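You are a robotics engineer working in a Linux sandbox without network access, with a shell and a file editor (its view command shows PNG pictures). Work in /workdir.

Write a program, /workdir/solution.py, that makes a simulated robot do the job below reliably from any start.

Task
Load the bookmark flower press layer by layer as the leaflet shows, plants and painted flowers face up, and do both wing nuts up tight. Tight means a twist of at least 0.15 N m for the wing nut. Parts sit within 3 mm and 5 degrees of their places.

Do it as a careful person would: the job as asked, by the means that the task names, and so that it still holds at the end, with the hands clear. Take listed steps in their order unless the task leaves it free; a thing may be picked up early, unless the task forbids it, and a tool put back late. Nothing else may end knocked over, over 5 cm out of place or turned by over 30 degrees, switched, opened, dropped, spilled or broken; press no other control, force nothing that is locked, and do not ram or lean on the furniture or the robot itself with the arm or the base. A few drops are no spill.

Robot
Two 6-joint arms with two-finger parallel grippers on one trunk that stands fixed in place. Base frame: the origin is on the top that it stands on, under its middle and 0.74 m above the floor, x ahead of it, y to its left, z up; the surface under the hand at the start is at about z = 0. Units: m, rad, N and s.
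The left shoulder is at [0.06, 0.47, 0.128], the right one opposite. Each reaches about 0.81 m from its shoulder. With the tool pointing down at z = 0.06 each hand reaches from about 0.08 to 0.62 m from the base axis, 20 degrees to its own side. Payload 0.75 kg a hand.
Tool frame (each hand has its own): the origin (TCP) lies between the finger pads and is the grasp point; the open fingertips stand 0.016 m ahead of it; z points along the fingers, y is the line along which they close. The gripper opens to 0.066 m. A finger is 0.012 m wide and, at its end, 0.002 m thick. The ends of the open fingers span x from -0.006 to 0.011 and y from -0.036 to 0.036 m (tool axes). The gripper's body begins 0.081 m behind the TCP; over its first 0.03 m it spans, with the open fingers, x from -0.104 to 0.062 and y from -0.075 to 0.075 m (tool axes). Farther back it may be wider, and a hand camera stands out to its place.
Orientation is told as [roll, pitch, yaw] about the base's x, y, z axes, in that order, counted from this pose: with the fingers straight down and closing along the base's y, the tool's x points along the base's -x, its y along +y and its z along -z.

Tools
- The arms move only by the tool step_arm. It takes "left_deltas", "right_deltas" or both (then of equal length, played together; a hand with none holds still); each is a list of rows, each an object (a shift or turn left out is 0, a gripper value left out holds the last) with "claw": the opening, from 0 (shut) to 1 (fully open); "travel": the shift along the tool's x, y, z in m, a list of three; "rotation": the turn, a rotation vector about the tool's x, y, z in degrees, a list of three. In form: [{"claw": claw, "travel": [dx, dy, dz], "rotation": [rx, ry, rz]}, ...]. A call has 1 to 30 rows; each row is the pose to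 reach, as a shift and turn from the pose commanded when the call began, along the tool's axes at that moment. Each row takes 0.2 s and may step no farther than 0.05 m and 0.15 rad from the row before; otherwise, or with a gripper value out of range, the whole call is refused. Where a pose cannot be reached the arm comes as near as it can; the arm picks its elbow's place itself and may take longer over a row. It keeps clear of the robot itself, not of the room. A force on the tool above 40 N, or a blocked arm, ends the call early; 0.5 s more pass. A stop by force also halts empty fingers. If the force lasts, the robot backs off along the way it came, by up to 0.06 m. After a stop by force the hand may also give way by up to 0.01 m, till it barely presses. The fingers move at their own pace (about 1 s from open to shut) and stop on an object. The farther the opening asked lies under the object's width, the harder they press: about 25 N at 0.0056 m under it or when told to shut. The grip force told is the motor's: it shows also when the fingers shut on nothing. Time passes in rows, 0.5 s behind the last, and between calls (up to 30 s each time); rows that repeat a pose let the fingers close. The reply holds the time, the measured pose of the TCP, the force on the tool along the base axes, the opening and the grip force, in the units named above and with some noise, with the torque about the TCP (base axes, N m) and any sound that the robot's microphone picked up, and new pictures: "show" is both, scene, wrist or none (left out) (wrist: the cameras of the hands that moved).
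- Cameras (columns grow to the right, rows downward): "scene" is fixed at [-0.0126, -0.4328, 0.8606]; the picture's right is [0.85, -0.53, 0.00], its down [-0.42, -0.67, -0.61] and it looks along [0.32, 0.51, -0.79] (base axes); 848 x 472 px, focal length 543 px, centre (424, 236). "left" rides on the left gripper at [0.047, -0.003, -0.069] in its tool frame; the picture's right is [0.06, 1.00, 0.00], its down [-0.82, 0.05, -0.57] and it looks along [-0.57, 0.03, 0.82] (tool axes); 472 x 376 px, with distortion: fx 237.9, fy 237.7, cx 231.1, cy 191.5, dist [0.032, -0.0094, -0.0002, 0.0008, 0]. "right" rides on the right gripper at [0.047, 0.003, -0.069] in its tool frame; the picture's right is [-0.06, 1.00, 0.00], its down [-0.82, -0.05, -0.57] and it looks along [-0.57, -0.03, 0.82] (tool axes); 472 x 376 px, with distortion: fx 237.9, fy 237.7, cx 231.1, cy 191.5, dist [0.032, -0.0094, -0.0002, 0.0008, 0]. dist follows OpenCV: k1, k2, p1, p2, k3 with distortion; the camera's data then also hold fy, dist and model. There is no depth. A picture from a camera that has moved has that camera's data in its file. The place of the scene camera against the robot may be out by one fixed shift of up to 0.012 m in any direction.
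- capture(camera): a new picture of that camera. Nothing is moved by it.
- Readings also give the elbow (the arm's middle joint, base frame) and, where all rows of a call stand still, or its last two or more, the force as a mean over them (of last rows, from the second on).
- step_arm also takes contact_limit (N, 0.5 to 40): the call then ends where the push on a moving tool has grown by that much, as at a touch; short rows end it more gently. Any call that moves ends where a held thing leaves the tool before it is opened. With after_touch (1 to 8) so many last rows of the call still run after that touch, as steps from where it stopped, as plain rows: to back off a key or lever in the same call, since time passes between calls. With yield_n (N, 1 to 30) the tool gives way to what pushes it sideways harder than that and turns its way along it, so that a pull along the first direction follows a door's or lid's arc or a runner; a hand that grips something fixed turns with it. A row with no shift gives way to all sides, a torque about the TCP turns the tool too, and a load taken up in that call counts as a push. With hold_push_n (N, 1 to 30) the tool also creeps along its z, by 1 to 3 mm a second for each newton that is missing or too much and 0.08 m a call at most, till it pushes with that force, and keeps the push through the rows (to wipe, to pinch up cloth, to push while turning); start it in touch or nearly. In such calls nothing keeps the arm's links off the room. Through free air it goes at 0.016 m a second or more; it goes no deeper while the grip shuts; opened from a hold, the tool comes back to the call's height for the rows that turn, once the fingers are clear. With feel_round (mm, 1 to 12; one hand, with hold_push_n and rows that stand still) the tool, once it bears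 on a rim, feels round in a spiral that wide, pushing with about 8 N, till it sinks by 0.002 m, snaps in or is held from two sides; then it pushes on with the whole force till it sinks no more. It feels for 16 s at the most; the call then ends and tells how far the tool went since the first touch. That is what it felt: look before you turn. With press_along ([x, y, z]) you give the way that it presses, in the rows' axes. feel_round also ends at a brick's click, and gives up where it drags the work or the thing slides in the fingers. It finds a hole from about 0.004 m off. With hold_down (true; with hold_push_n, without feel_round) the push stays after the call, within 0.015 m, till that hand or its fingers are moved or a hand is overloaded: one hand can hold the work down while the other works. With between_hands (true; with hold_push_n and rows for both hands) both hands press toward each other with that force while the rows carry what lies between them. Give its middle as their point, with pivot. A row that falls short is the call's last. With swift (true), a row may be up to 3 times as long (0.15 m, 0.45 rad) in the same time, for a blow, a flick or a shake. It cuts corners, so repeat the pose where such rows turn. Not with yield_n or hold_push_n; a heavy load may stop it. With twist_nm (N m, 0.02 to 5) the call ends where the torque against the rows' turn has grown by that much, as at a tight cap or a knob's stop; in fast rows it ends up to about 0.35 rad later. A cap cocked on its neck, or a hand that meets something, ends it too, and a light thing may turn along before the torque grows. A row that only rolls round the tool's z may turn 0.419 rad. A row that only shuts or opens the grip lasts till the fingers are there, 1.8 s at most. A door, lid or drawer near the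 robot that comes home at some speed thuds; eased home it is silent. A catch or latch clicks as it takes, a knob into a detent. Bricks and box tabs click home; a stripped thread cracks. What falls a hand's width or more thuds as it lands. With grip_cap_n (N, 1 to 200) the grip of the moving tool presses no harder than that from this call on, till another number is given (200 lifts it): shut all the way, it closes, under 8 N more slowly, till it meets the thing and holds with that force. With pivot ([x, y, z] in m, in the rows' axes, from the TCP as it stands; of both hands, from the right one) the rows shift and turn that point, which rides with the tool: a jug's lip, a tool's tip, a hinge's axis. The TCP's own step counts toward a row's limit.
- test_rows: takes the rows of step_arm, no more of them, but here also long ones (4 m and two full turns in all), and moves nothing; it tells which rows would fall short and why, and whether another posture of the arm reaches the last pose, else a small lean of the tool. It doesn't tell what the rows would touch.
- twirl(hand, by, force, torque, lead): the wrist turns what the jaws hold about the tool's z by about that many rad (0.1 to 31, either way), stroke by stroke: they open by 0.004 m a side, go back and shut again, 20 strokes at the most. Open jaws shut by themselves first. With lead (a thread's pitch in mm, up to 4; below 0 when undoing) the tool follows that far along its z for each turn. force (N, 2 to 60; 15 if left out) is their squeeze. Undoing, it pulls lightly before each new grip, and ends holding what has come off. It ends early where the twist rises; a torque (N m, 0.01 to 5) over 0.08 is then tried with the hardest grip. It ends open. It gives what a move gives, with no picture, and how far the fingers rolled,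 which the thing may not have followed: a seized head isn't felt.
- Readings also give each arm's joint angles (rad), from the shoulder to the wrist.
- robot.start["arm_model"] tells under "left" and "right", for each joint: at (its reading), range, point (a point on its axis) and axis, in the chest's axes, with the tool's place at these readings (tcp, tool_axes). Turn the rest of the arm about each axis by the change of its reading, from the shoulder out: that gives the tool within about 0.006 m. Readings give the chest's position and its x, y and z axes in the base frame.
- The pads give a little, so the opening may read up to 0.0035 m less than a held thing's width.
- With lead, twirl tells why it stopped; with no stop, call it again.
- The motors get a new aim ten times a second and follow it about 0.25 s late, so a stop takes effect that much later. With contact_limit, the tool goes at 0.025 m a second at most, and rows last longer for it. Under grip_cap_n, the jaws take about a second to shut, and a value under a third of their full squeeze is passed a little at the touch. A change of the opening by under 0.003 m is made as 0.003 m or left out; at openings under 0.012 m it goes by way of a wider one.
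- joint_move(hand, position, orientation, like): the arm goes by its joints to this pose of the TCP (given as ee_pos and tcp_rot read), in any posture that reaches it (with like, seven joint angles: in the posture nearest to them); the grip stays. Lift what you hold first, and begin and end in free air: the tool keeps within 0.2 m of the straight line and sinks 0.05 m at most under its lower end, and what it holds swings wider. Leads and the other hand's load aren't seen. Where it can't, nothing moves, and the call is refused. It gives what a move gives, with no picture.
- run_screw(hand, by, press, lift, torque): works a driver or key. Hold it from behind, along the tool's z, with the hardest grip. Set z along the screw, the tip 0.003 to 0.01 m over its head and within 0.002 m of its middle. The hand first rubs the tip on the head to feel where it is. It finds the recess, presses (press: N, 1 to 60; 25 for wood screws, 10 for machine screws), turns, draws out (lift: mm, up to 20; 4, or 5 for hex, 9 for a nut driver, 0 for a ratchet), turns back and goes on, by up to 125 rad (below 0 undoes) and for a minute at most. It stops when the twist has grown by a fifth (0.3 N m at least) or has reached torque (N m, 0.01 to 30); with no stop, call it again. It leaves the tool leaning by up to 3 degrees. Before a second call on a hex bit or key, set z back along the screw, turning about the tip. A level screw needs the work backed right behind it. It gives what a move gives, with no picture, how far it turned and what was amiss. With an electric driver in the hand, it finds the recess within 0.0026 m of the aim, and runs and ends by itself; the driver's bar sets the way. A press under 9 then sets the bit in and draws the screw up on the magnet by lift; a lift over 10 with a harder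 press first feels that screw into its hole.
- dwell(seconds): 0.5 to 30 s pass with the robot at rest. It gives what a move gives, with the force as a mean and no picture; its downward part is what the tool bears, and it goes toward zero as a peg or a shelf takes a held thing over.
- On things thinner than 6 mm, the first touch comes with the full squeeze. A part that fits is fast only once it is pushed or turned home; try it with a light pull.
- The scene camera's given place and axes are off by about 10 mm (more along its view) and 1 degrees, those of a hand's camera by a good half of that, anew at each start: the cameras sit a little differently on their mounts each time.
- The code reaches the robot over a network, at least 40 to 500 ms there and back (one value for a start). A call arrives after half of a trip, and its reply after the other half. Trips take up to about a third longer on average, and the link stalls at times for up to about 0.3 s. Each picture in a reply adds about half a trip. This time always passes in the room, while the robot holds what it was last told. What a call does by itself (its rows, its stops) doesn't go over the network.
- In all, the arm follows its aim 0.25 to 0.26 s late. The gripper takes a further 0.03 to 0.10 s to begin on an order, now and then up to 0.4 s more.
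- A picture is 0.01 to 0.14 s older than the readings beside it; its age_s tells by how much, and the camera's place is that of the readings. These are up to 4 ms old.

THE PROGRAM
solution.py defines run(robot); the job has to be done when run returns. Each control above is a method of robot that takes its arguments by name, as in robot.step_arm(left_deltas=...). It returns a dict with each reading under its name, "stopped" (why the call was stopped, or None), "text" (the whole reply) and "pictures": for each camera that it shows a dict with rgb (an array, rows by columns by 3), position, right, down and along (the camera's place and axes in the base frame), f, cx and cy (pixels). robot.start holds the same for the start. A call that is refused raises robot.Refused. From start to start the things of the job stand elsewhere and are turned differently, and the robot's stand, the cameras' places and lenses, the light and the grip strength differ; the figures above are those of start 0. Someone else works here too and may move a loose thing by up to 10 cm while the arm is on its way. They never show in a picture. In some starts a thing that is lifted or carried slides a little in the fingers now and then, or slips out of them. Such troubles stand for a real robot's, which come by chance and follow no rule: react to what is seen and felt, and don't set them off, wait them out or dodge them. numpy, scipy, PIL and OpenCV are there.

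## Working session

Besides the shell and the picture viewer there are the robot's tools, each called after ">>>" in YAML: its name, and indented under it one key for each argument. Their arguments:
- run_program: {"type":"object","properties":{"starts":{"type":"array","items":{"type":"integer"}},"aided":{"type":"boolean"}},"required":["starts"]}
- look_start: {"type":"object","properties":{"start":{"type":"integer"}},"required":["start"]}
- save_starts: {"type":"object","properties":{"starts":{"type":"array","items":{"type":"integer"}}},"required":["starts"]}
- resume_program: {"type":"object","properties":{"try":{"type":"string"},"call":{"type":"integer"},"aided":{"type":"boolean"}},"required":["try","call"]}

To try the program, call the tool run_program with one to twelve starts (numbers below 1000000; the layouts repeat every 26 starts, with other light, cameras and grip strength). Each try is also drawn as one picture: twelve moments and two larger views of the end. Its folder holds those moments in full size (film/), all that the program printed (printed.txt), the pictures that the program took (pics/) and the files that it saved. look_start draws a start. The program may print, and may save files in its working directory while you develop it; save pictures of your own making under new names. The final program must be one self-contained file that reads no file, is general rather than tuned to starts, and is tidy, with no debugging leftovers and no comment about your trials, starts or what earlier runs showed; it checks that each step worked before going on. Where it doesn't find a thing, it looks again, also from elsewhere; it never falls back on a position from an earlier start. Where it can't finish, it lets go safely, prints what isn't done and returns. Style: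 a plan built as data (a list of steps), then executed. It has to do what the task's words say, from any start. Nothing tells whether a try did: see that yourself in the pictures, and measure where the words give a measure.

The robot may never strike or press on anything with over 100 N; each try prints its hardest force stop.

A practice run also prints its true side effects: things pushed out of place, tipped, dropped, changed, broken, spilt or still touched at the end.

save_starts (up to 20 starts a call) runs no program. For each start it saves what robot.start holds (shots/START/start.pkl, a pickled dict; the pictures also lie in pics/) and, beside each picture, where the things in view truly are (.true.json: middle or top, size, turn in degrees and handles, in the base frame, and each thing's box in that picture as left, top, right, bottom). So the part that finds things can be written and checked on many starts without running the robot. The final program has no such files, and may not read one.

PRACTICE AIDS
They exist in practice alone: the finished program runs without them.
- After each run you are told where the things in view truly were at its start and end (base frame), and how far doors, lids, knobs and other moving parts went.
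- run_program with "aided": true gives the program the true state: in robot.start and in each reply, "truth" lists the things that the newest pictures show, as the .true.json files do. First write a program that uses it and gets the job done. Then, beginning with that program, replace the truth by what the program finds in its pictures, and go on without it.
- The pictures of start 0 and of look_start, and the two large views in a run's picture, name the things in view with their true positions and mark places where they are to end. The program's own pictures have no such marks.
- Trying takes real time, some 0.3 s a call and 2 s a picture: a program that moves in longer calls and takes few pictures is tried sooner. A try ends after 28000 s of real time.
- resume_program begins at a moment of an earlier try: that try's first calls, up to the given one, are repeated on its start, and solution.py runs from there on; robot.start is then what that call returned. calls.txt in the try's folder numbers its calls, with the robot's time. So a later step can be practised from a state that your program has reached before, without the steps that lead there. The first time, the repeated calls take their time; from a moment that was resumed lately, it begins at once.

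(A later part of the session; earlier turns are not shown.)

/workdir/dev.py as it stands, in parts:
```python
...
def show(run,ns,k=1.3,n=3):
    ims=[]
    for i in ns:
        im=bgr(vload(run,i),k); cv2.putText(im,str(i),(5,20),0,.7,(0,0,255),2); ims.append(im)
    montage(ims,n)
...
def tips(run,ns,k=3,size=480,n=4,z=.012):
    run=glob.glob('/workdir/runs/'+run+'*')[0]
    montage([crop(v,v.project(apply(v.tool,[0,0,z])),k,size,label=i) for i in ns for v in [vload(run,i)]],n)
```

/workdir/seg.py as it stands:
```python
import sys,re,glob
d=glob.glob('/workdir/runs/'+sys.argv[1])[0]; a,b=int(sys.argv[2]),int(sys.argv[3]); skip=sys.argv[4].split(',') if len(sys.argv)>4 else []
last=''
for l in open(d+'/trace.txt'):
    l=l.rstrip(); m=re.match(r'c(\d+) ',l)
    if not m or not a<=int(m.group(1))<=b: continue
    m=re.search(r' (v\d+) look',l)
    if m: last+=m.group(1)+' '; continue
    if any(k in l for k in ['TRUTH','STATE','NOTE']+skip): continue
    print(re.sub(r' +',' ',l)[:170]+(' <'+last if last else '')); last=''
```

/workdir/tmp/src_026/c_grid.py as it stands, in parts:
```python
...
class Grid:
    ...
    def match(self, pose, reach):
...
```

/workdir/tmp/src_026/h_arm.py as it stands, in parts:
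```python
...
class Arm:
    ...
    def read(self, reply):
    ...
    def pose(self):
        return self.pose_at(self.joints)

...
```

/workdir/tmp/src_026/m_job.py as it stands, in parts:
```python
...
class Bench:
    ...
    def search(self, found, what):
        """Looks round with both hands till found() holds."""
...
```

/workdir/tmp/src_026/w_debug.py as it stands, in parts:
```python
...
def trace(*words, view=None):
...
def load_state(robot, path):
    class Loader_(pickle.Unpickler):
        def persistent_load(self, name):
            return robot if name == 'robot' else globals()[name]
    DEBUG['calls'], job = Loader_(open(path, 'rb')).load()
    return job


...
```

```bash
cd /workdir && python seg.py 027_start115 335 354 settle | tail -8; echo; python seg.py 027_start115 380 390 settle| tail -5; echo; python seg.py 027_start120 340 357 settle | tail -6; echo;  python seg.py 027_start125 270 289 settle | tail -6; echo; python seg.py 027_start125 366 395 settle | tail -22; echo; python seg.py 027_start112 310 325 settle | tail -7; echo; python seg.py 027_start117 520 537 settle | tail -7
```

```text
c335 t615 stroke 3.15 of 3.15 turned 36.6 True twist 0.05 gap 31.9 [-1.5 -2.2 0.3]
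c337 t619 on bolt [-16. -82.6 60.4] off [ 0.263 -0.054 -0.034] 0 ['0.84'] <v130 v131 
c338 t629 stroke 3.13 of 3.15 turned 39.7 True twist 0.13 gap 31.9 [ 0.2 -0.7 -0.2]
c340 t632 on bolt [-16.3 -82.6 59.9] off [-0.275 0.031 -0.014] 1 ['0.87'] <v132 v133 
c343 t637 stroke 0.59 of 3.18 turned 40.3 False twist -0.09 gap 31.9 [4.6 5.2 4.7]
c346 t641 on bolt [-16.2 -82.5 59.9] off [0.096 0.085 0.05 ] 5 ['0.87'] <v134 v135 
c353 t652 TROUBLE the right arm stopped: stopped in row 2 (right hand): the held thing left the tool; the commanded pose is now the measured one

c382 t700 on bolt [-17. -82.6 59.7] off [ 0.126 -0.127 -0.086] 11 ['0.83'] <v142 v143 
c383 t702 on bolt [-17. -82.7 59.8] off [-0.019 -0.055 0.077] 0 ['0.88'] <v144 
c389 t712 TROUBLE the right arm stopped: stopped in row 1 (right hand): the held thing left the tool; the commanded pose is now the measured one

c340 t668 stroke 3.16 of 3.16 turned 39.8 True twist 0.10 gap 32.0 [-2.5 -2.6 -0.2]
c342 t672 on bolt [-18.3 -85.5 60.2] off [-1.2 -0.5 0.2] 1 ['0.84'] <v125 v126 
c345 t676 stroke 0.31 of 3.17 turned 40.1 False twist -0.14 gap 32.0 [-5.1 -5.6 0.1]
c348 t680 on bolt [-18.6 -85.6 59.9] off [-0.229 -0.01 -0.242] 5 ['0.86'] <v127 v128 
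c356 t694 TROUBLE the right arm stopped: stopped in row 1 (right hand): the held thing left the tool; the commanded pose is now the measured one

c273 t479 on bolt [-16. -83.7 60.3] off [-0.362 0.08 -0.019] -0 ['0.96'] <v108 v109 
c276 t488 stroke 3.13 of 3.14 turned 39.7 True twist 0.07 gap 31.9 [ 1.1 -0.9 0.6]
c278 t491 on bolt [-15.8 -83.5 59.9] off [0.148 0.186 0.06 ] 0 ['0.98'] <v110 v111 
c279 t497 stroke 1.36 of 3.14 turned 41.1 False twist -0.14 gap 31.9 [-4.6 -5.3 -0.9]
c282 t500 on bolt [-16. -83.4 59.4] off [-0.196 0.036 -0.268] 4 ['0.90'] <v112 v113 
c288 t510 TROUBLE the right arm stopped: stopped in row 2 (right hand): the held thing left the tool; the commanded pose is now the measured one

c373 t0 held [ -1.2 0.1 0.9 -4.2 -50.3 -7. ] 0.91 <v137 
c375 t0 held [ 1.7 0.3 -4.1 -0.5 -66.1 -9.4] 0.89 <v138 
c379 t0 held [-1. -0.3 2.4 -2.2 30.5 -9.8] 0.91 <v139 
c379 t0 dipped [-0.2 0.5 1.8] [ 14.6 -36.2] [-1.8 2. 1.1]
c380 t664 TROUBLE the wing nut has tipped in the fingers
c381 t667 TROUBLE the left arm stopped: stopped in row 8 (left hand): the held thing left the tool; the commanded pose is now the measured one
c386 t678 press [-29.5 -3.1] 1.00 [-29.4 -3.3] 96.17 0.31 ['0.25', '0.31'] <v140 
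c386 t678 noted [('wing nut', [-40.0, 80.0, 63.0]), ('wing nut', [-39.0, -22.0, 58.0]), ('wing nut', [-43.0, 12.0, 59.0])]
c388 t687 on bolt [-39.3 80. 66.3] off [-0.741 0.606 0.133] 2 ['0.95'] <v141 v142 
c392 t695 press [-29.5 -2.9] 0.95 [-29.5 -3.2] 96.22 0.63 ['0.60', '0.60', '0.63'] <v143 

c315 t651 held [ 0. 0. 0.2 -3.2 7.5 -2.3] 0.99 <v107 
c315 t651 press [-13.8 -0.1] 0.98 [-13.9 0.7] 90.02 1.00 ['1.00', '1.00', '1.00']
c316 t653 held [ 0.2 0.1 -0.5 -1.6 -6.8 -0.6] 0.99 <v108 
c321 t0 held [-0.1 -0. 0.1 -0.3 1.2 0.2] 0.99 <v109 
c323 t0 held [ -1.1 -0. 0.3 -0.1 -50.9 -2.6] 0.99 <v110 
c323 t0 dipped [-0.6 -0.2 -1.4] [62.2 18.6] [-1.2 -0.1 5.8]
c324 t664 TROUBLE the wing nut has tipped in the fingers

c523 t1051 held [ 0.1 -0. -0.1 0.9 -2.5 -5.7] 0.91 <v193 
c523 t1051 press [-12.8 0.8] 1.00 [-13. 0.2] 89.35 1.00 ['1.00', '1.00', '1.00']
c524 t1053 held [-0.3 0. 0.3 -0.5 -8.1 2.6] 1.00 <v194 
c531 t0 held [ 0.3 0. -0.6 1. 3.6 3.2] 1.00 <v195 
c535 t0 held [ -0.5 -0.1 -0.4 12.5 -34. 1.2] 1.00 <v196 
c535 t0 dipped [ 0.7 0.05 -0.587] [ -7.6 -46.7] [ 0. -1.1 4.3]
c536 t1066 TROUBLE the wing nut has tipped in the fingers
```

```bash
cd /workdir && python seg.py 027_start125 345 381 | cut -c1-130; grep -n "^c34[6-9] \|^c35[0-3] " runs/027_start115/trace.txt | grep -v TRUTH | cut -c1-260;  grep "^c34[6-9] \|^c35[0-3] " runs/027_start115/joints.txt | cut -c1-8,110-260
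```

```text
c345 t618 gripped 0.0319 off [-0.3 -0.4 -0.3 1.2 6.9 -0.6]
c346 t620 held [-1.7 0. -0.2 -8.5 -9.3 15.7] 0.99 <v129 
c348 t630 held [-0.1 0.1 4. 13.2 -3.2 -8.7] 0.97 <v130 
c348 t630 press [-16.8 -1.2] 1.00 [-17.1 -0.8] 89.11 1.00 ['1.00', '1.00', '1.00']
c349 t632 held [-0.2 -0. 0.3 3.7 -1.1 -1.5] 1.00 <v131 
c351 t634 settle 2 worst 0.69
c352 t0 held [-0.1 -0. 0.2 0.2 1.4 -0.9] 1.00 <v132 
c356 t0 held [ 1.5 -0.3 0.7 57.3 1.9 -86.4] 0.93 <v133 
c356 t0 dipped [ 1.8 -2.4 -1.9] [-58.7 -9.5] [-3.2 4.8 6.9]
c358 t642 held [ -2.3 -0.1 -0.3 9.2 -191.3 -24. ] 0.93 <v134 
c358 t642 press [-13.6 1.9] 0.49 [-13.6 1.9] 88.37 0.00 ['0.00', '0.00']
c359 t644 held [ -1.1 -0.4 1.8 5.2 -4. -15.1] 0.89 <v135 
c364 t649 settle 5 worst 0.88
c365 t0 held [ -0.7 -0.1 0.5 0.4 -28.1 -9.2] 0.85 <v136 
c372 t656 settle 7 worst 0.96
c373 t0 held [ -1.2 0.1 0.9 -4.2 -50.3 -7. ] 0.91 <v137 
c374 t658 settle 1 worst 0.45
c375 t0 held [ 1.7 0.3 -4.1 -0.5 -66.1 -9.4] 0.89 <v138 
c379 t0 held [-1. -0.3 2.4 -2.2 30.5 -9.8] 0.91 <v139 
c379 t0 dipped [-0.2 0.5 1.8] [ 14.6 -36.2] [-1.8 2. 1.1]
c380 t664 TROUBLE the wing nut has tipped in the fingers
c381 t667 TROUBLE the left arm stopped: stopped in row 8 (left hand): the held thing left the tool; the commanded pose is now the 
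415:c346 t641 v135 look right n 1701 surprise [-0.047  0.081 -0.044 -0.848 -0.041  0.707] odd 0 tool [-14.7 -80.3  83.5]
416:c346 t641 on bolt [-16.2 -82.5  59.9] off [0.096 0.085 0.05 ] 5 ['0.87']
417:c349 t644 settle 3 worst 0.50
418:c352 t651 NOTE step_arm stopped in row 18 (right hand): the torque grew by the amount asked; the commanded pose is now the measured one ['stopped in row 18 (right hand): the torque grew by the amount asked; the commanded pose is now the measured one']
419:c353 t652 NOTE step_arm stopped in row 2 (right hand): the held thing left the tool; the commanded pose is now the measured one ['stopped in row 2 (right hand): the held thing left the tool; the commanded pose is now the measured one']
420:c353 t652 TROUBLE the right arm stopped: stopped in row 2 (right hand): the held thing left the tool; the commanded pose is now the measured one 
c346 r nag    1.4  -11.0   -6.8    0.1    5.0    9.8 | sag    1.0  -12.8  -11.3    1.3    2.7    0.4 | gap 43.1 F [ 3.5  5.4 -1.8]
c347 r n    2.1  -12.5   -2.6    1.9    5.7    9.1 | sag    1.0  -12.8  -11.3    1.3    2.7    0.4 | gap 43.1 F [12.2 13.   0.2]
c348 r n   -3.6  -13.5   -1.4    1.5    3.2   16.1 | sag    0.5  -12.8  -10.2    1.3    2.7    3.4 | gap 43.1 F [11.1 14.2 -0.2]
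c349 r n   -3.0  -11.7   -1.2    1.8    0.5   15.2 | sag    0.5  -12.8   -9.1    1.3    2.7    6.0 | gap 43.1 F [ 6.4  7.7 -2.1]
c350 r n    0.3  -12.6   -7.9    1.1    4.0   12.6 | sag    0.3  -12.8   -8.2    1.3    2.7    7.6 | gap 43.1 F [ 4.6  6.7 -2.8]
c351 r n    0.3  -11.5   -6.4    0.7    6.3   13.5 | sag    0.3  -12.8   -8.2    1.3    2.7    7.6 | gap 18.6 F [ 0.9  2.1 -4.8]
c352 r ng   -2.8   -3.2   -8.3    0.0    1.4  901.6 | sag    0.3  -12.8   -8.2    1.3    2.7    7.6 | gap 18.6 F [4.2 5.3 2.3]
c353 r n   -4.2    0.9   -1.4    4.3   -1.4  116.5 | sag    0.3  -12.8   -8.2    1.3    2.7    7.6 | gap 14.6 F [4.2 4.6 3.8]
```

```bash
cd /workdir && python - <<'E'
from dev import *
tips('027_start125',[131,132,133,134,135,136,138,139],k=2.2,size=420)
E
grep "^c35[1-9] \|^c3[67]. \|^c38[01] " runs/027_start125/joints.txt | awk -F'|' '{print substr($1,1,9), $3, $5}' | tr -s ' ' | sed -n '1,9p;24,32p'
```

```text
c351 l n2 lag 4.3 -19.6 -16.3 -2.7 2.7 0.5 gap 31.9 F [-0.7 2.2 -2.1]
c353 l n5 lag 0.7 0.6 -13.5 -0.2 4.9 3.3 gap 31.9 F [-2.2 3.6 3. ]
c354 l n5 lag 1.9 -2.1 -6.8 -0.3 0.2 3.0 gap 31.7 F [-5.3 8. 3.4]
c355 l n5 lag 1.9 1.3 -9.5 -0.5 0.8 4.9 gap 31.7 F [-3.2 4.8 6.9]
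c357 l n4 lag -1.0 -35.0 -23.9 -0.5 8.2 -2.4 gap 31.7 F [ 0.6 -0.6 -8.7]
c358 l n3 lag -3.4 -31.9 -9.8 0.5 1.0 1.0 gap 31.7 F [-3.4 3.2 -7.6]
c359 l n6 lag -0.2 -36.3 -8.3 11.6 2.0 -5.1 gap 31.7 F [ 11.3 -14. -1.7]
c360 l n2 lag 4.6 -37.0 -18.4 8.8 -0.4 -5.1 gap 31.7 F [ 0.2 0.3 -7.6]
c361 l n2 lag 7.3 -39.1 -12.1 3.4 -5.4 -1.1 gap 31.7 F [ 1.6 1.1 -8. ]
c380 l n4 lag -0.3 -38.8 -18.3 -0.8 0.4 0.3 gap 31.7 F [ 1.6 -2.3 -9.8]
c381 l n3 lag 274.0 -7.6 -24.9 -152.9 60.1 -2213.2 gap 0.0 F [-5.4 7.9 -1.8]
```

View /workdir/tmp/a.png

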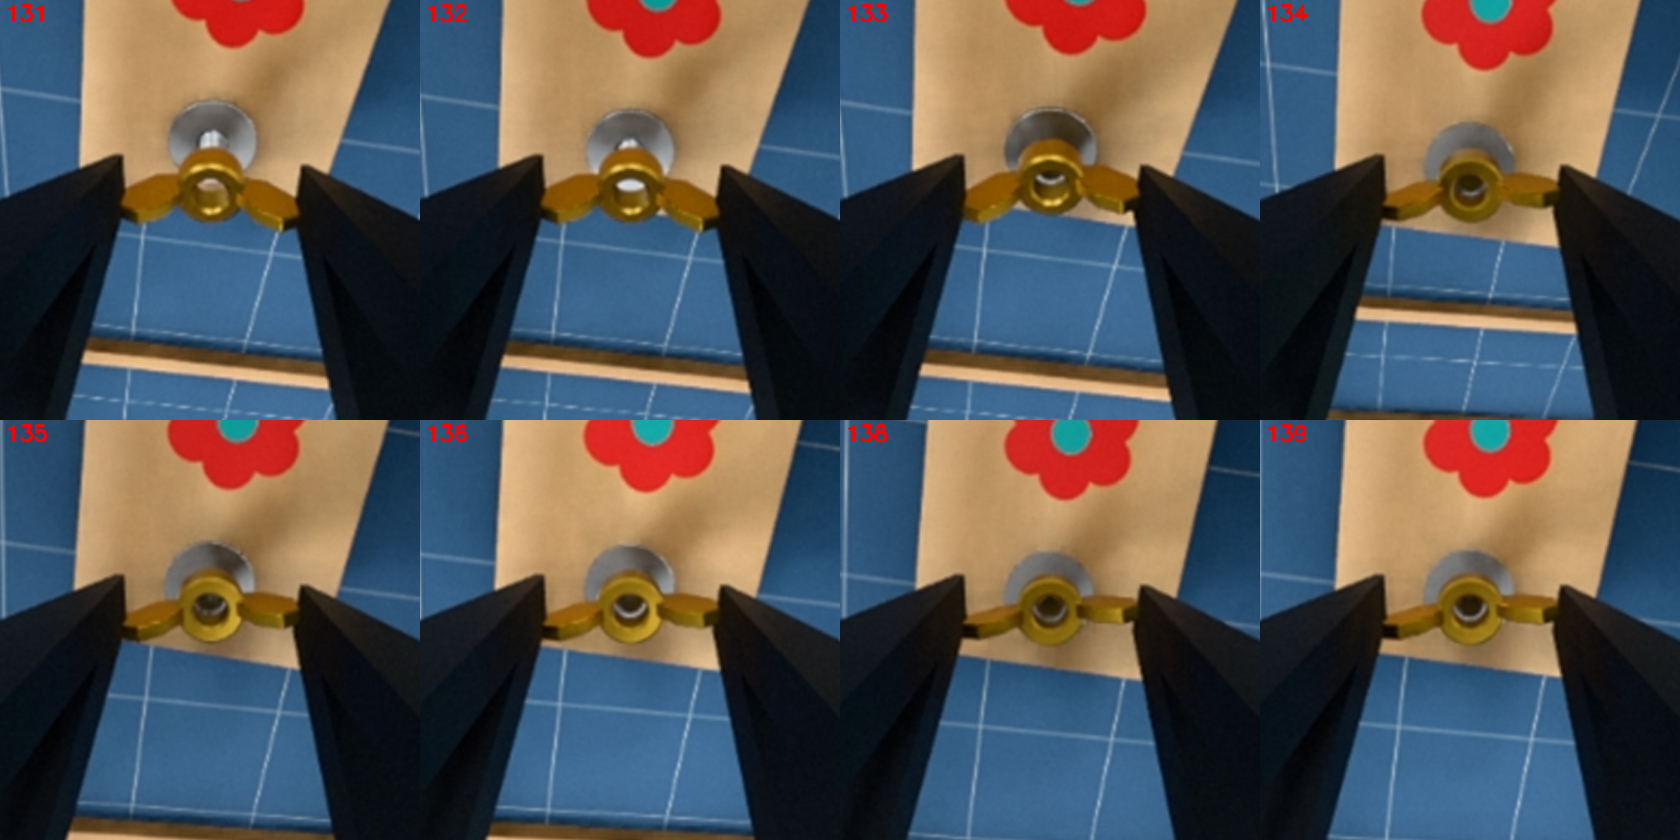

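```bash
cd /workdir && cat > downstat.py <<'E'
import sys,re,glob,math
rows=[]
for d in sorted(sum((glob.glob('/workdir/runs/'+a+'_start*') for a in sys.argv[1:]),[])):
    try: L=open(d+'/trace.txt').read().split('\n')
    except: continue
    pend=None;lean=None;before=None
    for l in L:
        t=re.sub(r' +',' ',l).replace('[ ','[')
        g=lambda k:[float(x) for x in re.search(k+r' \[(.*?)\]',t).group(1).split()]
        if ' take nut ' in t: lean=t.split('lean ')[1].split()[0]
        if ' set down ' in t:
            spot=eval(re.search(r'\(.*?\)',t).group(0)); tilt=t.split('] ')[-1].split()[0]
            pend=(d.split('/')[-1],spot,g('axis'),g('wings'),tilt,lean,before)
        elif 'TROUBLE' in t: pend=None
        elif re.match(r'c\d+ t\d+ nut \[',t):
            p=g('nut'); before=g('axis')[2]
            if pend and math.hypot(p[0]-pend[1][0]*1e3,p[1]-pend[1][1]*1e3)<30: rows.append(pend+(before,))
            pend=None
from collections import Counter
c=Counter()
for r in rows:
    kind={'None':'pinch','0':'up'}.get(r[4],'side')
    a=r[2]
    key=(kind,'from %.1f'%(round(r[6]*2)/2+0),'tilt %d'%(5*round(math.degrees(math.atan2(math.hypot(a[0],a[1]),a[2]))/5)) if kind!='pinch' else '', 'take lean '+r[5] if kind=='side' and r[6]<-.3 else '','-> %.1f'%(round(r[7]*2)/2+0))
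    c[key]+=1
for k in sorted(c): print(*k,':',c[k])
E
python downstat.py 019 020 021 022 024 027
python - <<'E'
from dev import *
class R: Refused=Exception
exec(open('src/z_main.py').read())
job=load_state(R(),'runs/027_start126/state_10.pkl')
print([(p.kind,np.round(p.pose[:3,3]*1e3).tolist()) for p in job.parts])
show('runs/027_start126',[150,151,155,156,160,161],1.2,3)
E
```

```text
Traceback (most recent call last):
  File "/workdir/downstat.py", line 13, in <module>
    pend=(d.split('/')[-1],spot,g('axis'),g('wings'),tilt,lean,before)
                                ~^^^^^^^^
  File "/workdir/downstat.py", line 9, in <lambda>
    g=lambda k:[float(x) for x in re.search(k+r' \[(.*?)\]',t).group(1).split()]
                                  ^^^^^^^^^^^^^^^^^^^^^^^^^^^^^^^^^^
AttributeError: 'NoneType' object has no attribute 'group'
Traceback (most recent call last):
  File "<stdin>", line 4, in <module>
  File "/workdir/src/w_debug.py", line 67, in load_state
    DEBUG['calls'], job = Loader_(open(path, 'rb')).load()
                          ~~~~~~~~~~~~~~~~~~~~~~~~~~~~~~^^
  File "/workdir/src/w_debug.py", line 66, in persistent_load
    return robot if name == 'robot' else globals()[name]
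                                         ~~~~~~~~~^^^^^^
KeyError: 'Job'
```

View /workdir/tmp/a.png

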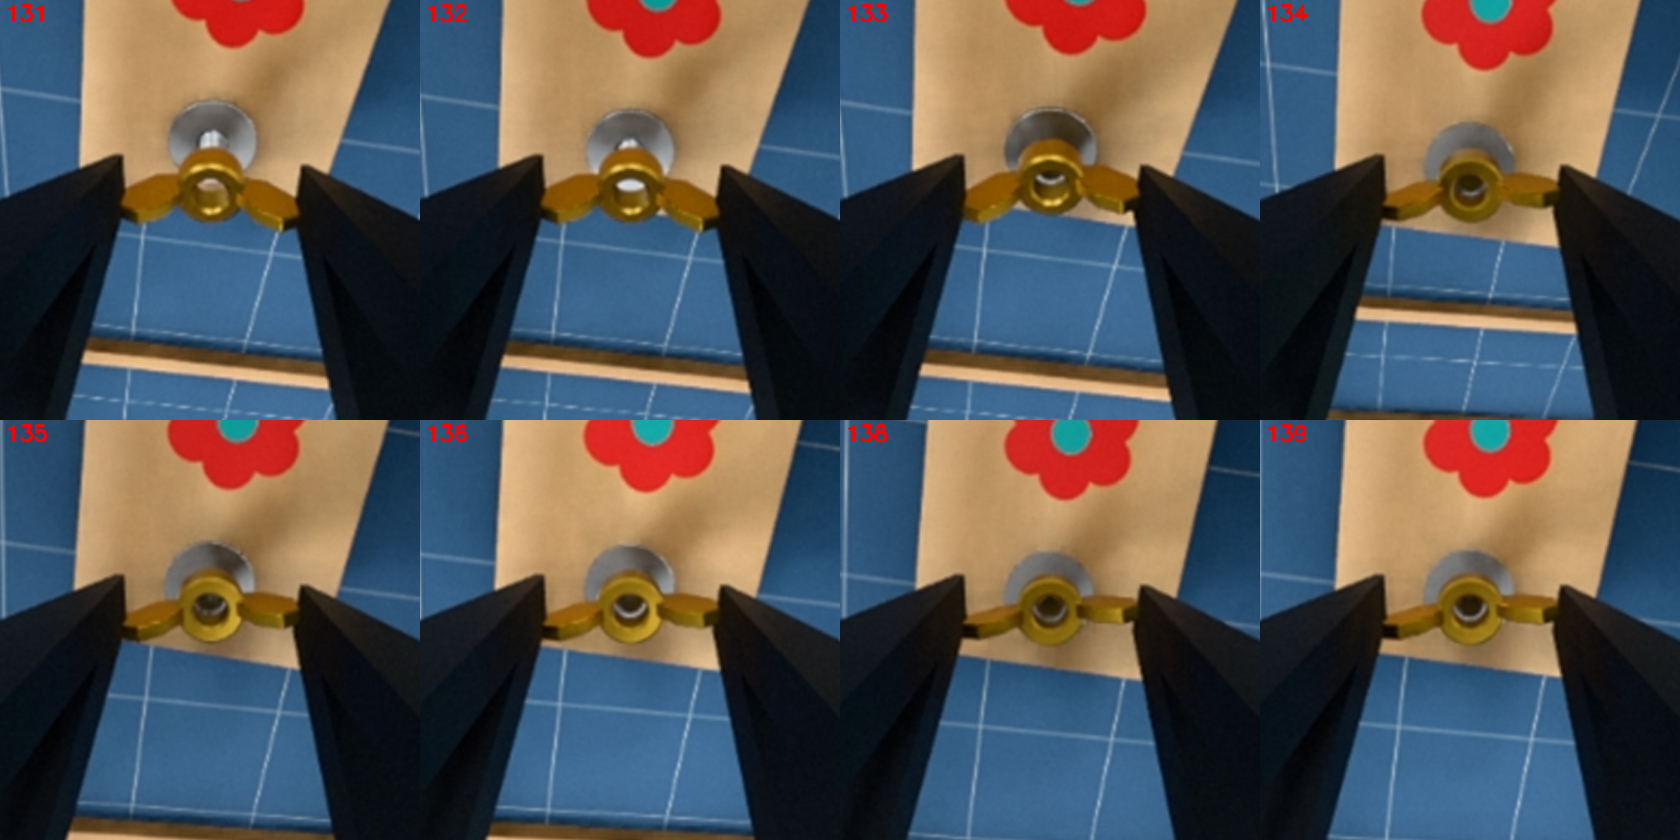

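```bash
cd /workdir && ls && wc -l src/*.py && cat build.sh final.py
```

```text
build.sh
dev.py
downstat.py
e1.py
e2.py
e3.py
ed.py
exp
fake.py
final.py
last.py
nutstat.py
pics
runs
seg.py
shots
solution.py
src
start0
t.py
t1.py
t10.py
t11.py
t12.py
t13.py
t14.py
t15.py
t16.py
t17.py
t18.py
t2.py
t20.py
t21.py
t22.py
t3.py
t4.py
t5.py
t6.py
t7.py
t8.py
t9.py
tab.py
timing.py
tmp
tr.py
v.py
   151 src/a_geom.py
   115 src/b_view.py
   119 src/c_grid.py
   285 src/d_edges.py
   117 src/e_nut.py
   288 src/f_find.py
    49 src/g_room.py
   387 src/h_arm.py
   496 src/m_job.py
   219 src/n_nuts.py
   254 src/o_screw.py
    79 src/w_debug.py
    87 src/z_main.py
  2646 total
#!/bin/bash
cat /workdir/src/[a-w]_*.py ${1:-/workdir/src/z_main.py} > /workdir/solution.py
import glob,re,ast,sys
text=''.join(open(f).read() for f in sorted(glob.glob('/workdir/src/[a-v]_*.py'))+['/workdir/src/z_main.py'])
lines=[l for l in text.split('\n') if not re.match(r'\s*(trace|record|trace_joints|show_truth|save_state)\(',l)]
text='\n'.join(lines)
out=sys.argv[1] if len(sys.argv)>1 else '/workdir/solution.py'
open(out,'w').write(text)
tree=ast.parse(text)
for n,l in enumerate(lines,1):
    if len(l)>120: print('long',n,l.strip()[:90])
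for fn in ast.walk(tree):
    if isinstance(fn,ast.FunctionDef):
        st={n.id for n in ast.walk(fn) if isinstance(n,ast.Name) and isinstance(n.ctx,ast.Store)}|{a.arg for a in fn.args.args}
        ld={n.id for n in ast.walk(fn) if isinstance(n,ast.Name) and isinstance(n.ctx,ast.Load)}
        if st-ld-{'_','self'}: print('unused in',fn.name,st-ld-{'_','self'})
used={n.id for n in ast.walk(tree) if isinstance(n,ast.Name) and isinstance(n.ctx,ast.Load)}|{n.attr for n in ast.walk(tree) if isinstance(n,ast.Attribute) and isinstance(n.ctx,ast.Load)}
for n in ast.walk(tree):
    if isinstance(n,(ast.FunctionDef,ast.ClassDef)) and n.name not in used and not n.name.startswith('__'): print('never used',n.name)
    if isinstance(n,ast.Attribute) and isinstance(n.ctx,ast.Store) and n.attr not in used: print('attr never read',n.attr)
    if isinstance(n,(ast.Module,ast.ClassDef)):
        for s in n.body:
            if isinstance(s,ast.Assign):
                for t in ast.walk(s):
                    if isinstance(t,ast.Name) and isinstance(t.ctx,ast.Store) and t.id not in used: print('const never read',t.id)
import builtins
defined={n.id for n in ast.walk(tree) if isinstance(n,ast.Name) and isinstance(n.ctx,ast.Store)}|{n.name for n in ast.walk(tree) if isinstance(n,(ast.FunctionDef,ast.ClassDef,ast.ExceptHandler))}|{a.arg for a in ast.walk(tree) if isinstance(a,ast.arg)}|{(a.asname or a.name) for a in ast.walk(tree) if isinstance(a,ast.alias)}|set(dir(builtins))
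print('undefined',{n.id for n in ast.walk(tree) if isinstance(n,ast.Name)}-defined, len(lines),'lines')
```

```bash
cd /workdir && cat src/n_nuts.py
```

```text
# ---------------------------------------------------------------- standing the wing nuts up

class NutHandler(Loader):
    """Fetches a wing nut; one that lies on its side is first stood up, so that it can be taken from above."""

    WIDTH, OPENING = 0.0327, 0.045
    LEANS = np.radians([-38, -30, -15, 0, 15, 30, 38, 46])
    HEADINGS = np.radians(np.arange(0, 360, 30))
    SPOTS = [(x, side * y) for side in (-1, 1) for x, y in
             ((-0.11, 0.08), (-0.11, 0.125), (-0.135, 0.1), (-0.08, 0.135), (0.07, 0.11), (0.08, 0.05))]

    def measure_nut(self, end):
        """Looks closely and from two sides at the nut that lies handiest for this end, and gives it."""
        for attempt in range(8):
            part = max(self.known('wing nut'), key=lambda nut: end * nut.pose[1, 3] + (nut.pose[2, 2] > 0.9))
            self.parts.remove(part)
            choices = []
            for arm, heading in itertools.product(self.arms, self.HEADINGS):
                over = flat_frame(*part.middle, heading)
                looks = [over @ tool_at((0.015, 0, 0.05), 0.0, lean) for lean in (-0.3, 0.25)]
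                cost = sum(self.strain(arm, look, self.OPENING) for look in looks) + 0.3 * (arm not in self.busy)
                choices.append((cost + 0.1 * abs(wrap(heading + arm.side + attempt)), arm, looks))
            cost, arm, looks = min(choices, key=lambda choice: choice[0])
            if cost == np.inf:
                continue
            self.use(arm)
            views = [arm.over_to(look, claw=self.OPENING) for look in looks]
            sightings = [new for view in views for new in self.note(view, 'wing nut')
                         if np.linalg.norm((new.middle - part.middle)[:2]) < 0.025]
            pose, share = fit_nut(views, [guess for s in sightings for guess in [s.pose] + s.guesses[:4]])
            self.parts = [other for other in self.parts if other not in sightings]
            if share > 0.6 and all(is_brass(view, pose) for view in views):
                trace('nut', pose[:3, 3] * 1e3, 'axis', pose[:3, 2], 'wings', pose[:3, 0], '%.2f' % share)
                nut = sightings[-1]
                nut.pose, nut.views = pose, views
                self.parts.append(nut)
                return nut
        raise Trouble('the wing nut is not to be made out')

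    def tip_grasp(self, arm, pose, flip, lean):
        """The grasp across the ends of both wings, with the fingers clear of the floor."""
        slope = np.arcsin(flip * pose[2, 0])
        askew = np.clip(slope, -0.25, 0.25) * (abs(pose[2, 2]) < 0.9)
        over = flat_frame(*apply(pose, [0, 0, NUT.GRIP_HEIGHT]), yaw_of(pose) - flip * np.pi / 2)
        over = over @ frame(turn([slope - askew, 0, 0])) @ frame(None, (0, 0, -self.WIDTH / 2 * abs(np.sin(askew))))
        if pose[2, 2] > 0.9 and lean == 0:
            deep, shallow = np.array([0, 0, TIP - 0.007]), np.array([0, 0, TIP - 0.004])
        else:
            deep, shallow = np.array([0.003, 0, TIP - 0.006]), np.array([0.003 + 0.005 * np.sign(lean), 0, TIP])
        fingers = np.vstack([finger_points(gap, [0, 0.004]) for gap in (self.WIDTH, self.OPENING)])
        for point in np.linspace(deep, shallow, 13):
            tool = over @ tool_at((0, 0, 0), 0.0, lean) @ frame(None, -point)
            room = self.headroom(apply(tool, fingers))
            if room > 0.0004:
                break
        cost = 150 * max(0.0, point[2] - TIP + 0.002) if room > -0.0005 and abs(slope) < 0.5 else np.inf
        return Grasp(arm, tool, pose, self.WIDTH, self.OPENING, cost)

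    def pinch(self, arm, pose, heading, aside):
        """A grasp from straight above that takes a nut anyhow, as deep down by its hub as the floor allows."""
        hub = apply(pose, [0, 0, 0.004])
        tool = tool_at(hub, heading) @ frame(None, (aside - 0.003, 0, -TIP))
        across = apply(inverse(tool) @ pose, NUT.points)[:, 1]
        width = np.ptp(across)
        tool = tool @ frame(None, (0, across.min() + width / 2, 0))
        fingers = np.vstack([finger_points(gap, [0, 0.004]) for gap in np.linspace(0.01, width + 0.012, 5)])
        lift = 0.0008 - self.headroom(apply(tool, fingers))
        cost = 300 * max(0.0, lift + 0.004) + 60 * abs(aside) + 0.5 * abs(tool[:3, 1] @ pose[:3, 0])
        return Grasp(arm, shifted(tool, [0, 0, lift]), pose, None, width + 0.012, cost)

    @staticmethod
    def snags(grasp):
        """Whether a closing fingertip may run against the mat's edge."""
        wide = apply(grasp.tool, finger_points(grasp.opening + 0.002, [0]))
        shut = apply(grasp.tool, finger_points(grasp.width or 0.01, [0]))
        return bool((~on_mat(wide) & on_mat(shut) & (shut[:, 2] < MAT_TOP + 0.002)).any())

    def possible(self, nut, grasps):
        """Those of the grasps of a nut that can be made, the easiest first."""
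        views = [view.copy() for view in nut.views]
        for view in views:
            NUT.hide(view, nut.pose, 2)
        kept = []
        for grasp in sorted(grasps, key=lambda grasp: grasp.cost)[:60]:
            arm, fingers = grasp.arm, apply(grasp.tool, finger_points(grasp.opening + 0.002, [0, 0.004, 0.008]))
            if grasp.cost < np.inf and arm.slack(shifted(grasp.tool, [0, 0, 0.09])) > 0.05:
                grasp.cost += self.strain(arm, grasp.tool, grasp.opening, nut) + 0.1 * (arm not in self.busy)
                if not self.over_press(nut.middle, 0.0):
                    grasp.cost += 6 * sum(cluttered(view, fingers) for view in views)
                grasp.cost += self.misgivings(grasp.tool) + 2 * self.snags(grasp)
                kept += [grasp] * int(grasp.cost < np.inf)
        return sorted(kept, key=lambda grasp: grasp.cost)

    @staticmethod
    def standing_lean(held):
        """The lean of the tool at which the nut in its fingers is upright."""
        return float(np.arctan2(-held[0, 2], -held[2, 2]))

    def set_down_pose(self, held, spot, tool):
        """The tool, moved till the held nut, or else the fingers, are just over a spot of the mat."""
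        lowest = apply(tool, np.vstack([apply(held, NUT.points), finger_points(self.WIDTH + 0.003, [0])]))[:, 2].min()
        middle = apply(tool @ held, NUT.MIDDLE)
        return shifted(tool, [spot[0] - middle[0], spot[1] - middle[1], MAT_TOP + 0.0003 - lowest])

    def set_downs(self, grasp, nut, end, tilt):
        """Where a nut can be put down at this tilt (None: anyhow) and be taken on from, the easiest place first."""
        arm = grasp.arm
        wanted = 0.0 if tilt is None else wrap(self.standing_lean(grasp.held) + tilt)
        lean = float(np.clip(wanted, self.LEANS[0], self.LEANS[-1]))
        if abs(wanted - lean) > 0.4:
            return []
        others, places = self.blocks(arm, nut), []
        leaning = tool_at((0, 0, 0), 0.0, lean)
        if tilt:
            wings = (leaning @ grasp.held)[:3, 0]
            slope = np.arcsin(wings[2] * np.sign(wings[1]))
            leaning = frame(turn([np.copysign(NUT.RESTING_SLOPE, slope) - slope, 0, 0])) @ leaning
        for spot, heading in itertools.product(self.spots, self.HEADINGS):
            if min(block.distance(np.array([[*spot, 0.015]])) for block in others) < 0.03:
                continue
            tool = self.set_down_pose(grasp.held, spot, flat_frame(0, 0, 0, heading) @ leaning)
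            cost = 4 * abs(wanted - lean) + self.strain(arm, tool, self.OPENING, nut)
            if cost == np.inf:
                continue
            if not tilt:
                onward = [(self.own_arm(end), tool_at((*spot, 0.028), heading + yaw)) for yaw in (0, np.pi)]
            else:
                lying = tool @ frame(turn([0, lean - wanted, 0])) @ grasp.held
                lying[:3, 3] += [*spot, MAT_TOP + 0.007] - apply(lying, NUT.MIDDLE)
                onward = [(arm, way.tool) for flip in (1, -1) for steep in self.LEANS[[0, -1]]
                          for way in [self.tip_grasp(arm, lying, flip, steep)]
                          if abs(self.standing_lean(way.held)) < 1.0]
            cost += min((self.strain(hand, pose, self.OPENING, nut) for hand, pose in onward), default=np.inf)
            if cost < np.inf:
                places.append((cost + 0.1 * abs(wrap(yaw_of(tool) - yaw_of(grasp.tool))), spot, tool))
        return sorted(places, key=lambda place: place[0])

    def plan_shift(self, nut, grasps, end):
        """The grasp and the tilt for putting a nut down: upright, else on its side in a handier way, else anyhow."""
        options = []
        for grasp, tilt in itertools.product(grasps, (0, np.pi / 2, -np.pi / 2)):
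            wanted = wrap(self.standing_lean(grasp.held) + tilt)
            beyond = abs(wanted - np.clip(wanted, self.LEANS[0], self.LEANS[-1]))
            if beyond < 0.4:
                options.append((grasp.cost + 2 * beyond + 0.2 * abs(wanted) + 0.8 * (tilt != 0), grasp, tilt))
        ways = itertools.product(self.arms, np.radians(np.arange(0, 360, 15)), (0, -0.003, 0.003))
        pinches = self.possible(nut, [self.pinch(arm, nut.pose, heading, aside) for arm, heading, aside in ways])
        options += [(grasp.cost + 1.5, grasp, None) for grasp in pinches]
        for _, grasp, tilt in sorted(options, key=lambda option: option[0])[:12]:
            if self.set_downs(grasp, nut, end, tilt):
                trace('plan', '%.2f' % _, tilt, 'pinch %.2f' % pinches[0].cost if pinches else None)
                return grasp, tilt
        raise Trouble('a wing nut lies where no hand can take it')

    def take_nut(self, nut, grasp, force):
        """Picks the nut up; tells whether it was still where it had been measured."""
        arm = grasp.arm
        self.use(arm)
        self.parts.remove(nut)
        view = arm.over_to(shifted(grasp.tool, [0, 0, 0.03]), claw=grasp.opening)
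        if fit_outline([view], NUT, nut.pose, 0.3 * NUT_SPREAD, (4, 3, 2, 2))[1] < 0.5:
            self.note(view, 'wing nut')
            return False
        pose, _, _ = fit_outline([view], NUT, nut.pose, np.array([0.002] * 2 + [0.0005] + [0.02] * 3), (4, 3, 2, 2))
        trace('take nut', arm.hand, 'lean %.0f' % np.degrees(np.arcsin(grasp.tool[2, 0])), 'moved', difference(pose, nut.pose) * 1e3, 'grip', apply(grasp.held, [0, 0, NUT.GRIP_HEIGHT]) * 1e3, grasp.cost)
        grasp.tool = pose @ inverse(grasp.held)
        self.close_on(grasp, force)
        self.carried = grasp
        self.see_held(grasp, NUT, arm.go_and_look(shifted(arm.pose, [0, 0, 0.025]), pace=0.008))
        return True

    def put_nut_down(self, grasp, end, tilt):
        arm = grasp.arm
        for _ in range(5):
            places = self.set_downs(grasp, None, end, tilt) or self.set_downs(grasp, None, end, None)
            if not places:
                break
            _, spot, tool = places[0]
            trace('set down', spot, 'axis', (tool @ grasp.held)[:3, 2], 'wings', (tool @ grasp.held)[:3, 0], tilt, _)
            view = arm.over_to(shifted(tool, [0, 0, 0.03]))
            self.see_held(grasp, NUT, view)
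            NUT.hide(view, view.tool @ grasp.held, 3 if grasp.width else 30)
            around = np.vstack([radius * circle(24)[0] for radius in (0.008, 0.016, 0.024)]) + [*spot, MAT_TOP]
            if cluttered(view, around) > 0.08:
                self.spots.remove(spot)
                continue
            tool = self.set_down_pose(grasp.held, spot, tool)
            tool[2, 3] += 0.0 if grasp.width else 0.002
            arm.go(shifted(tool, [0, 0, 0.001]), pace=0.005)
            arm.settle(tool, [apply(grasp.held, NUT.MIDDLE)], (0.003, 0.0005, 0.05), tries=6)
            self.carried = None
            arm.grip(self.WIDTH + 0.006)
            arm.grip(self.OPENING)
            self.note(arm.go_and_look(shifted(arm.pose, [0, 0, 0.04]), pace=0.008), 'wing nut')
            return
        raise Trouble('there is no free spot for the wing nut')

    def fetch_nut(self, end):
        """Ends with a nut held upright, from above, by the arm on that side."""
        self.spots = list(self.SPOTS)
        for _ in range(10):
            nut = self.measure_nut(end)
            if nut.pose[2, 2] > 0.995 and min(np.linalg.norm((nut.middle - self.bolt(e))[:2]) for e in (-1, 1)) < 0.003:
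                raise Trouble('the wing nut stands on a bolt already')
            ways = itertools.product(self.arms, (1, -1), self.LEANS)
            grasps = self.possible(nut, [self.tip_grasp(arm, nut.pose, flip, lean) for arm, flip, lean in ways])
            ready = [grasp for grasp in grasps
                     if grasp.arm.side == end and grasp.tool[2, 2] < -0.98 and grasp.cost < 1.0]
            if ready and nut.pose[2, 2] > 0.98:
                if self.take_nut(nut, ready[0], 25):
                    return ready[0]
                continue
            grasp, tilt = self.plan_shift(nut, grasps, end)
            if self.take_nut(nut, grasp, 10):
                self.missed.append(grasp.tool)
                self.put_nut_down(grasp, end, tilt)
        raise Trouble('the wing nut does not come to stand upright')
```

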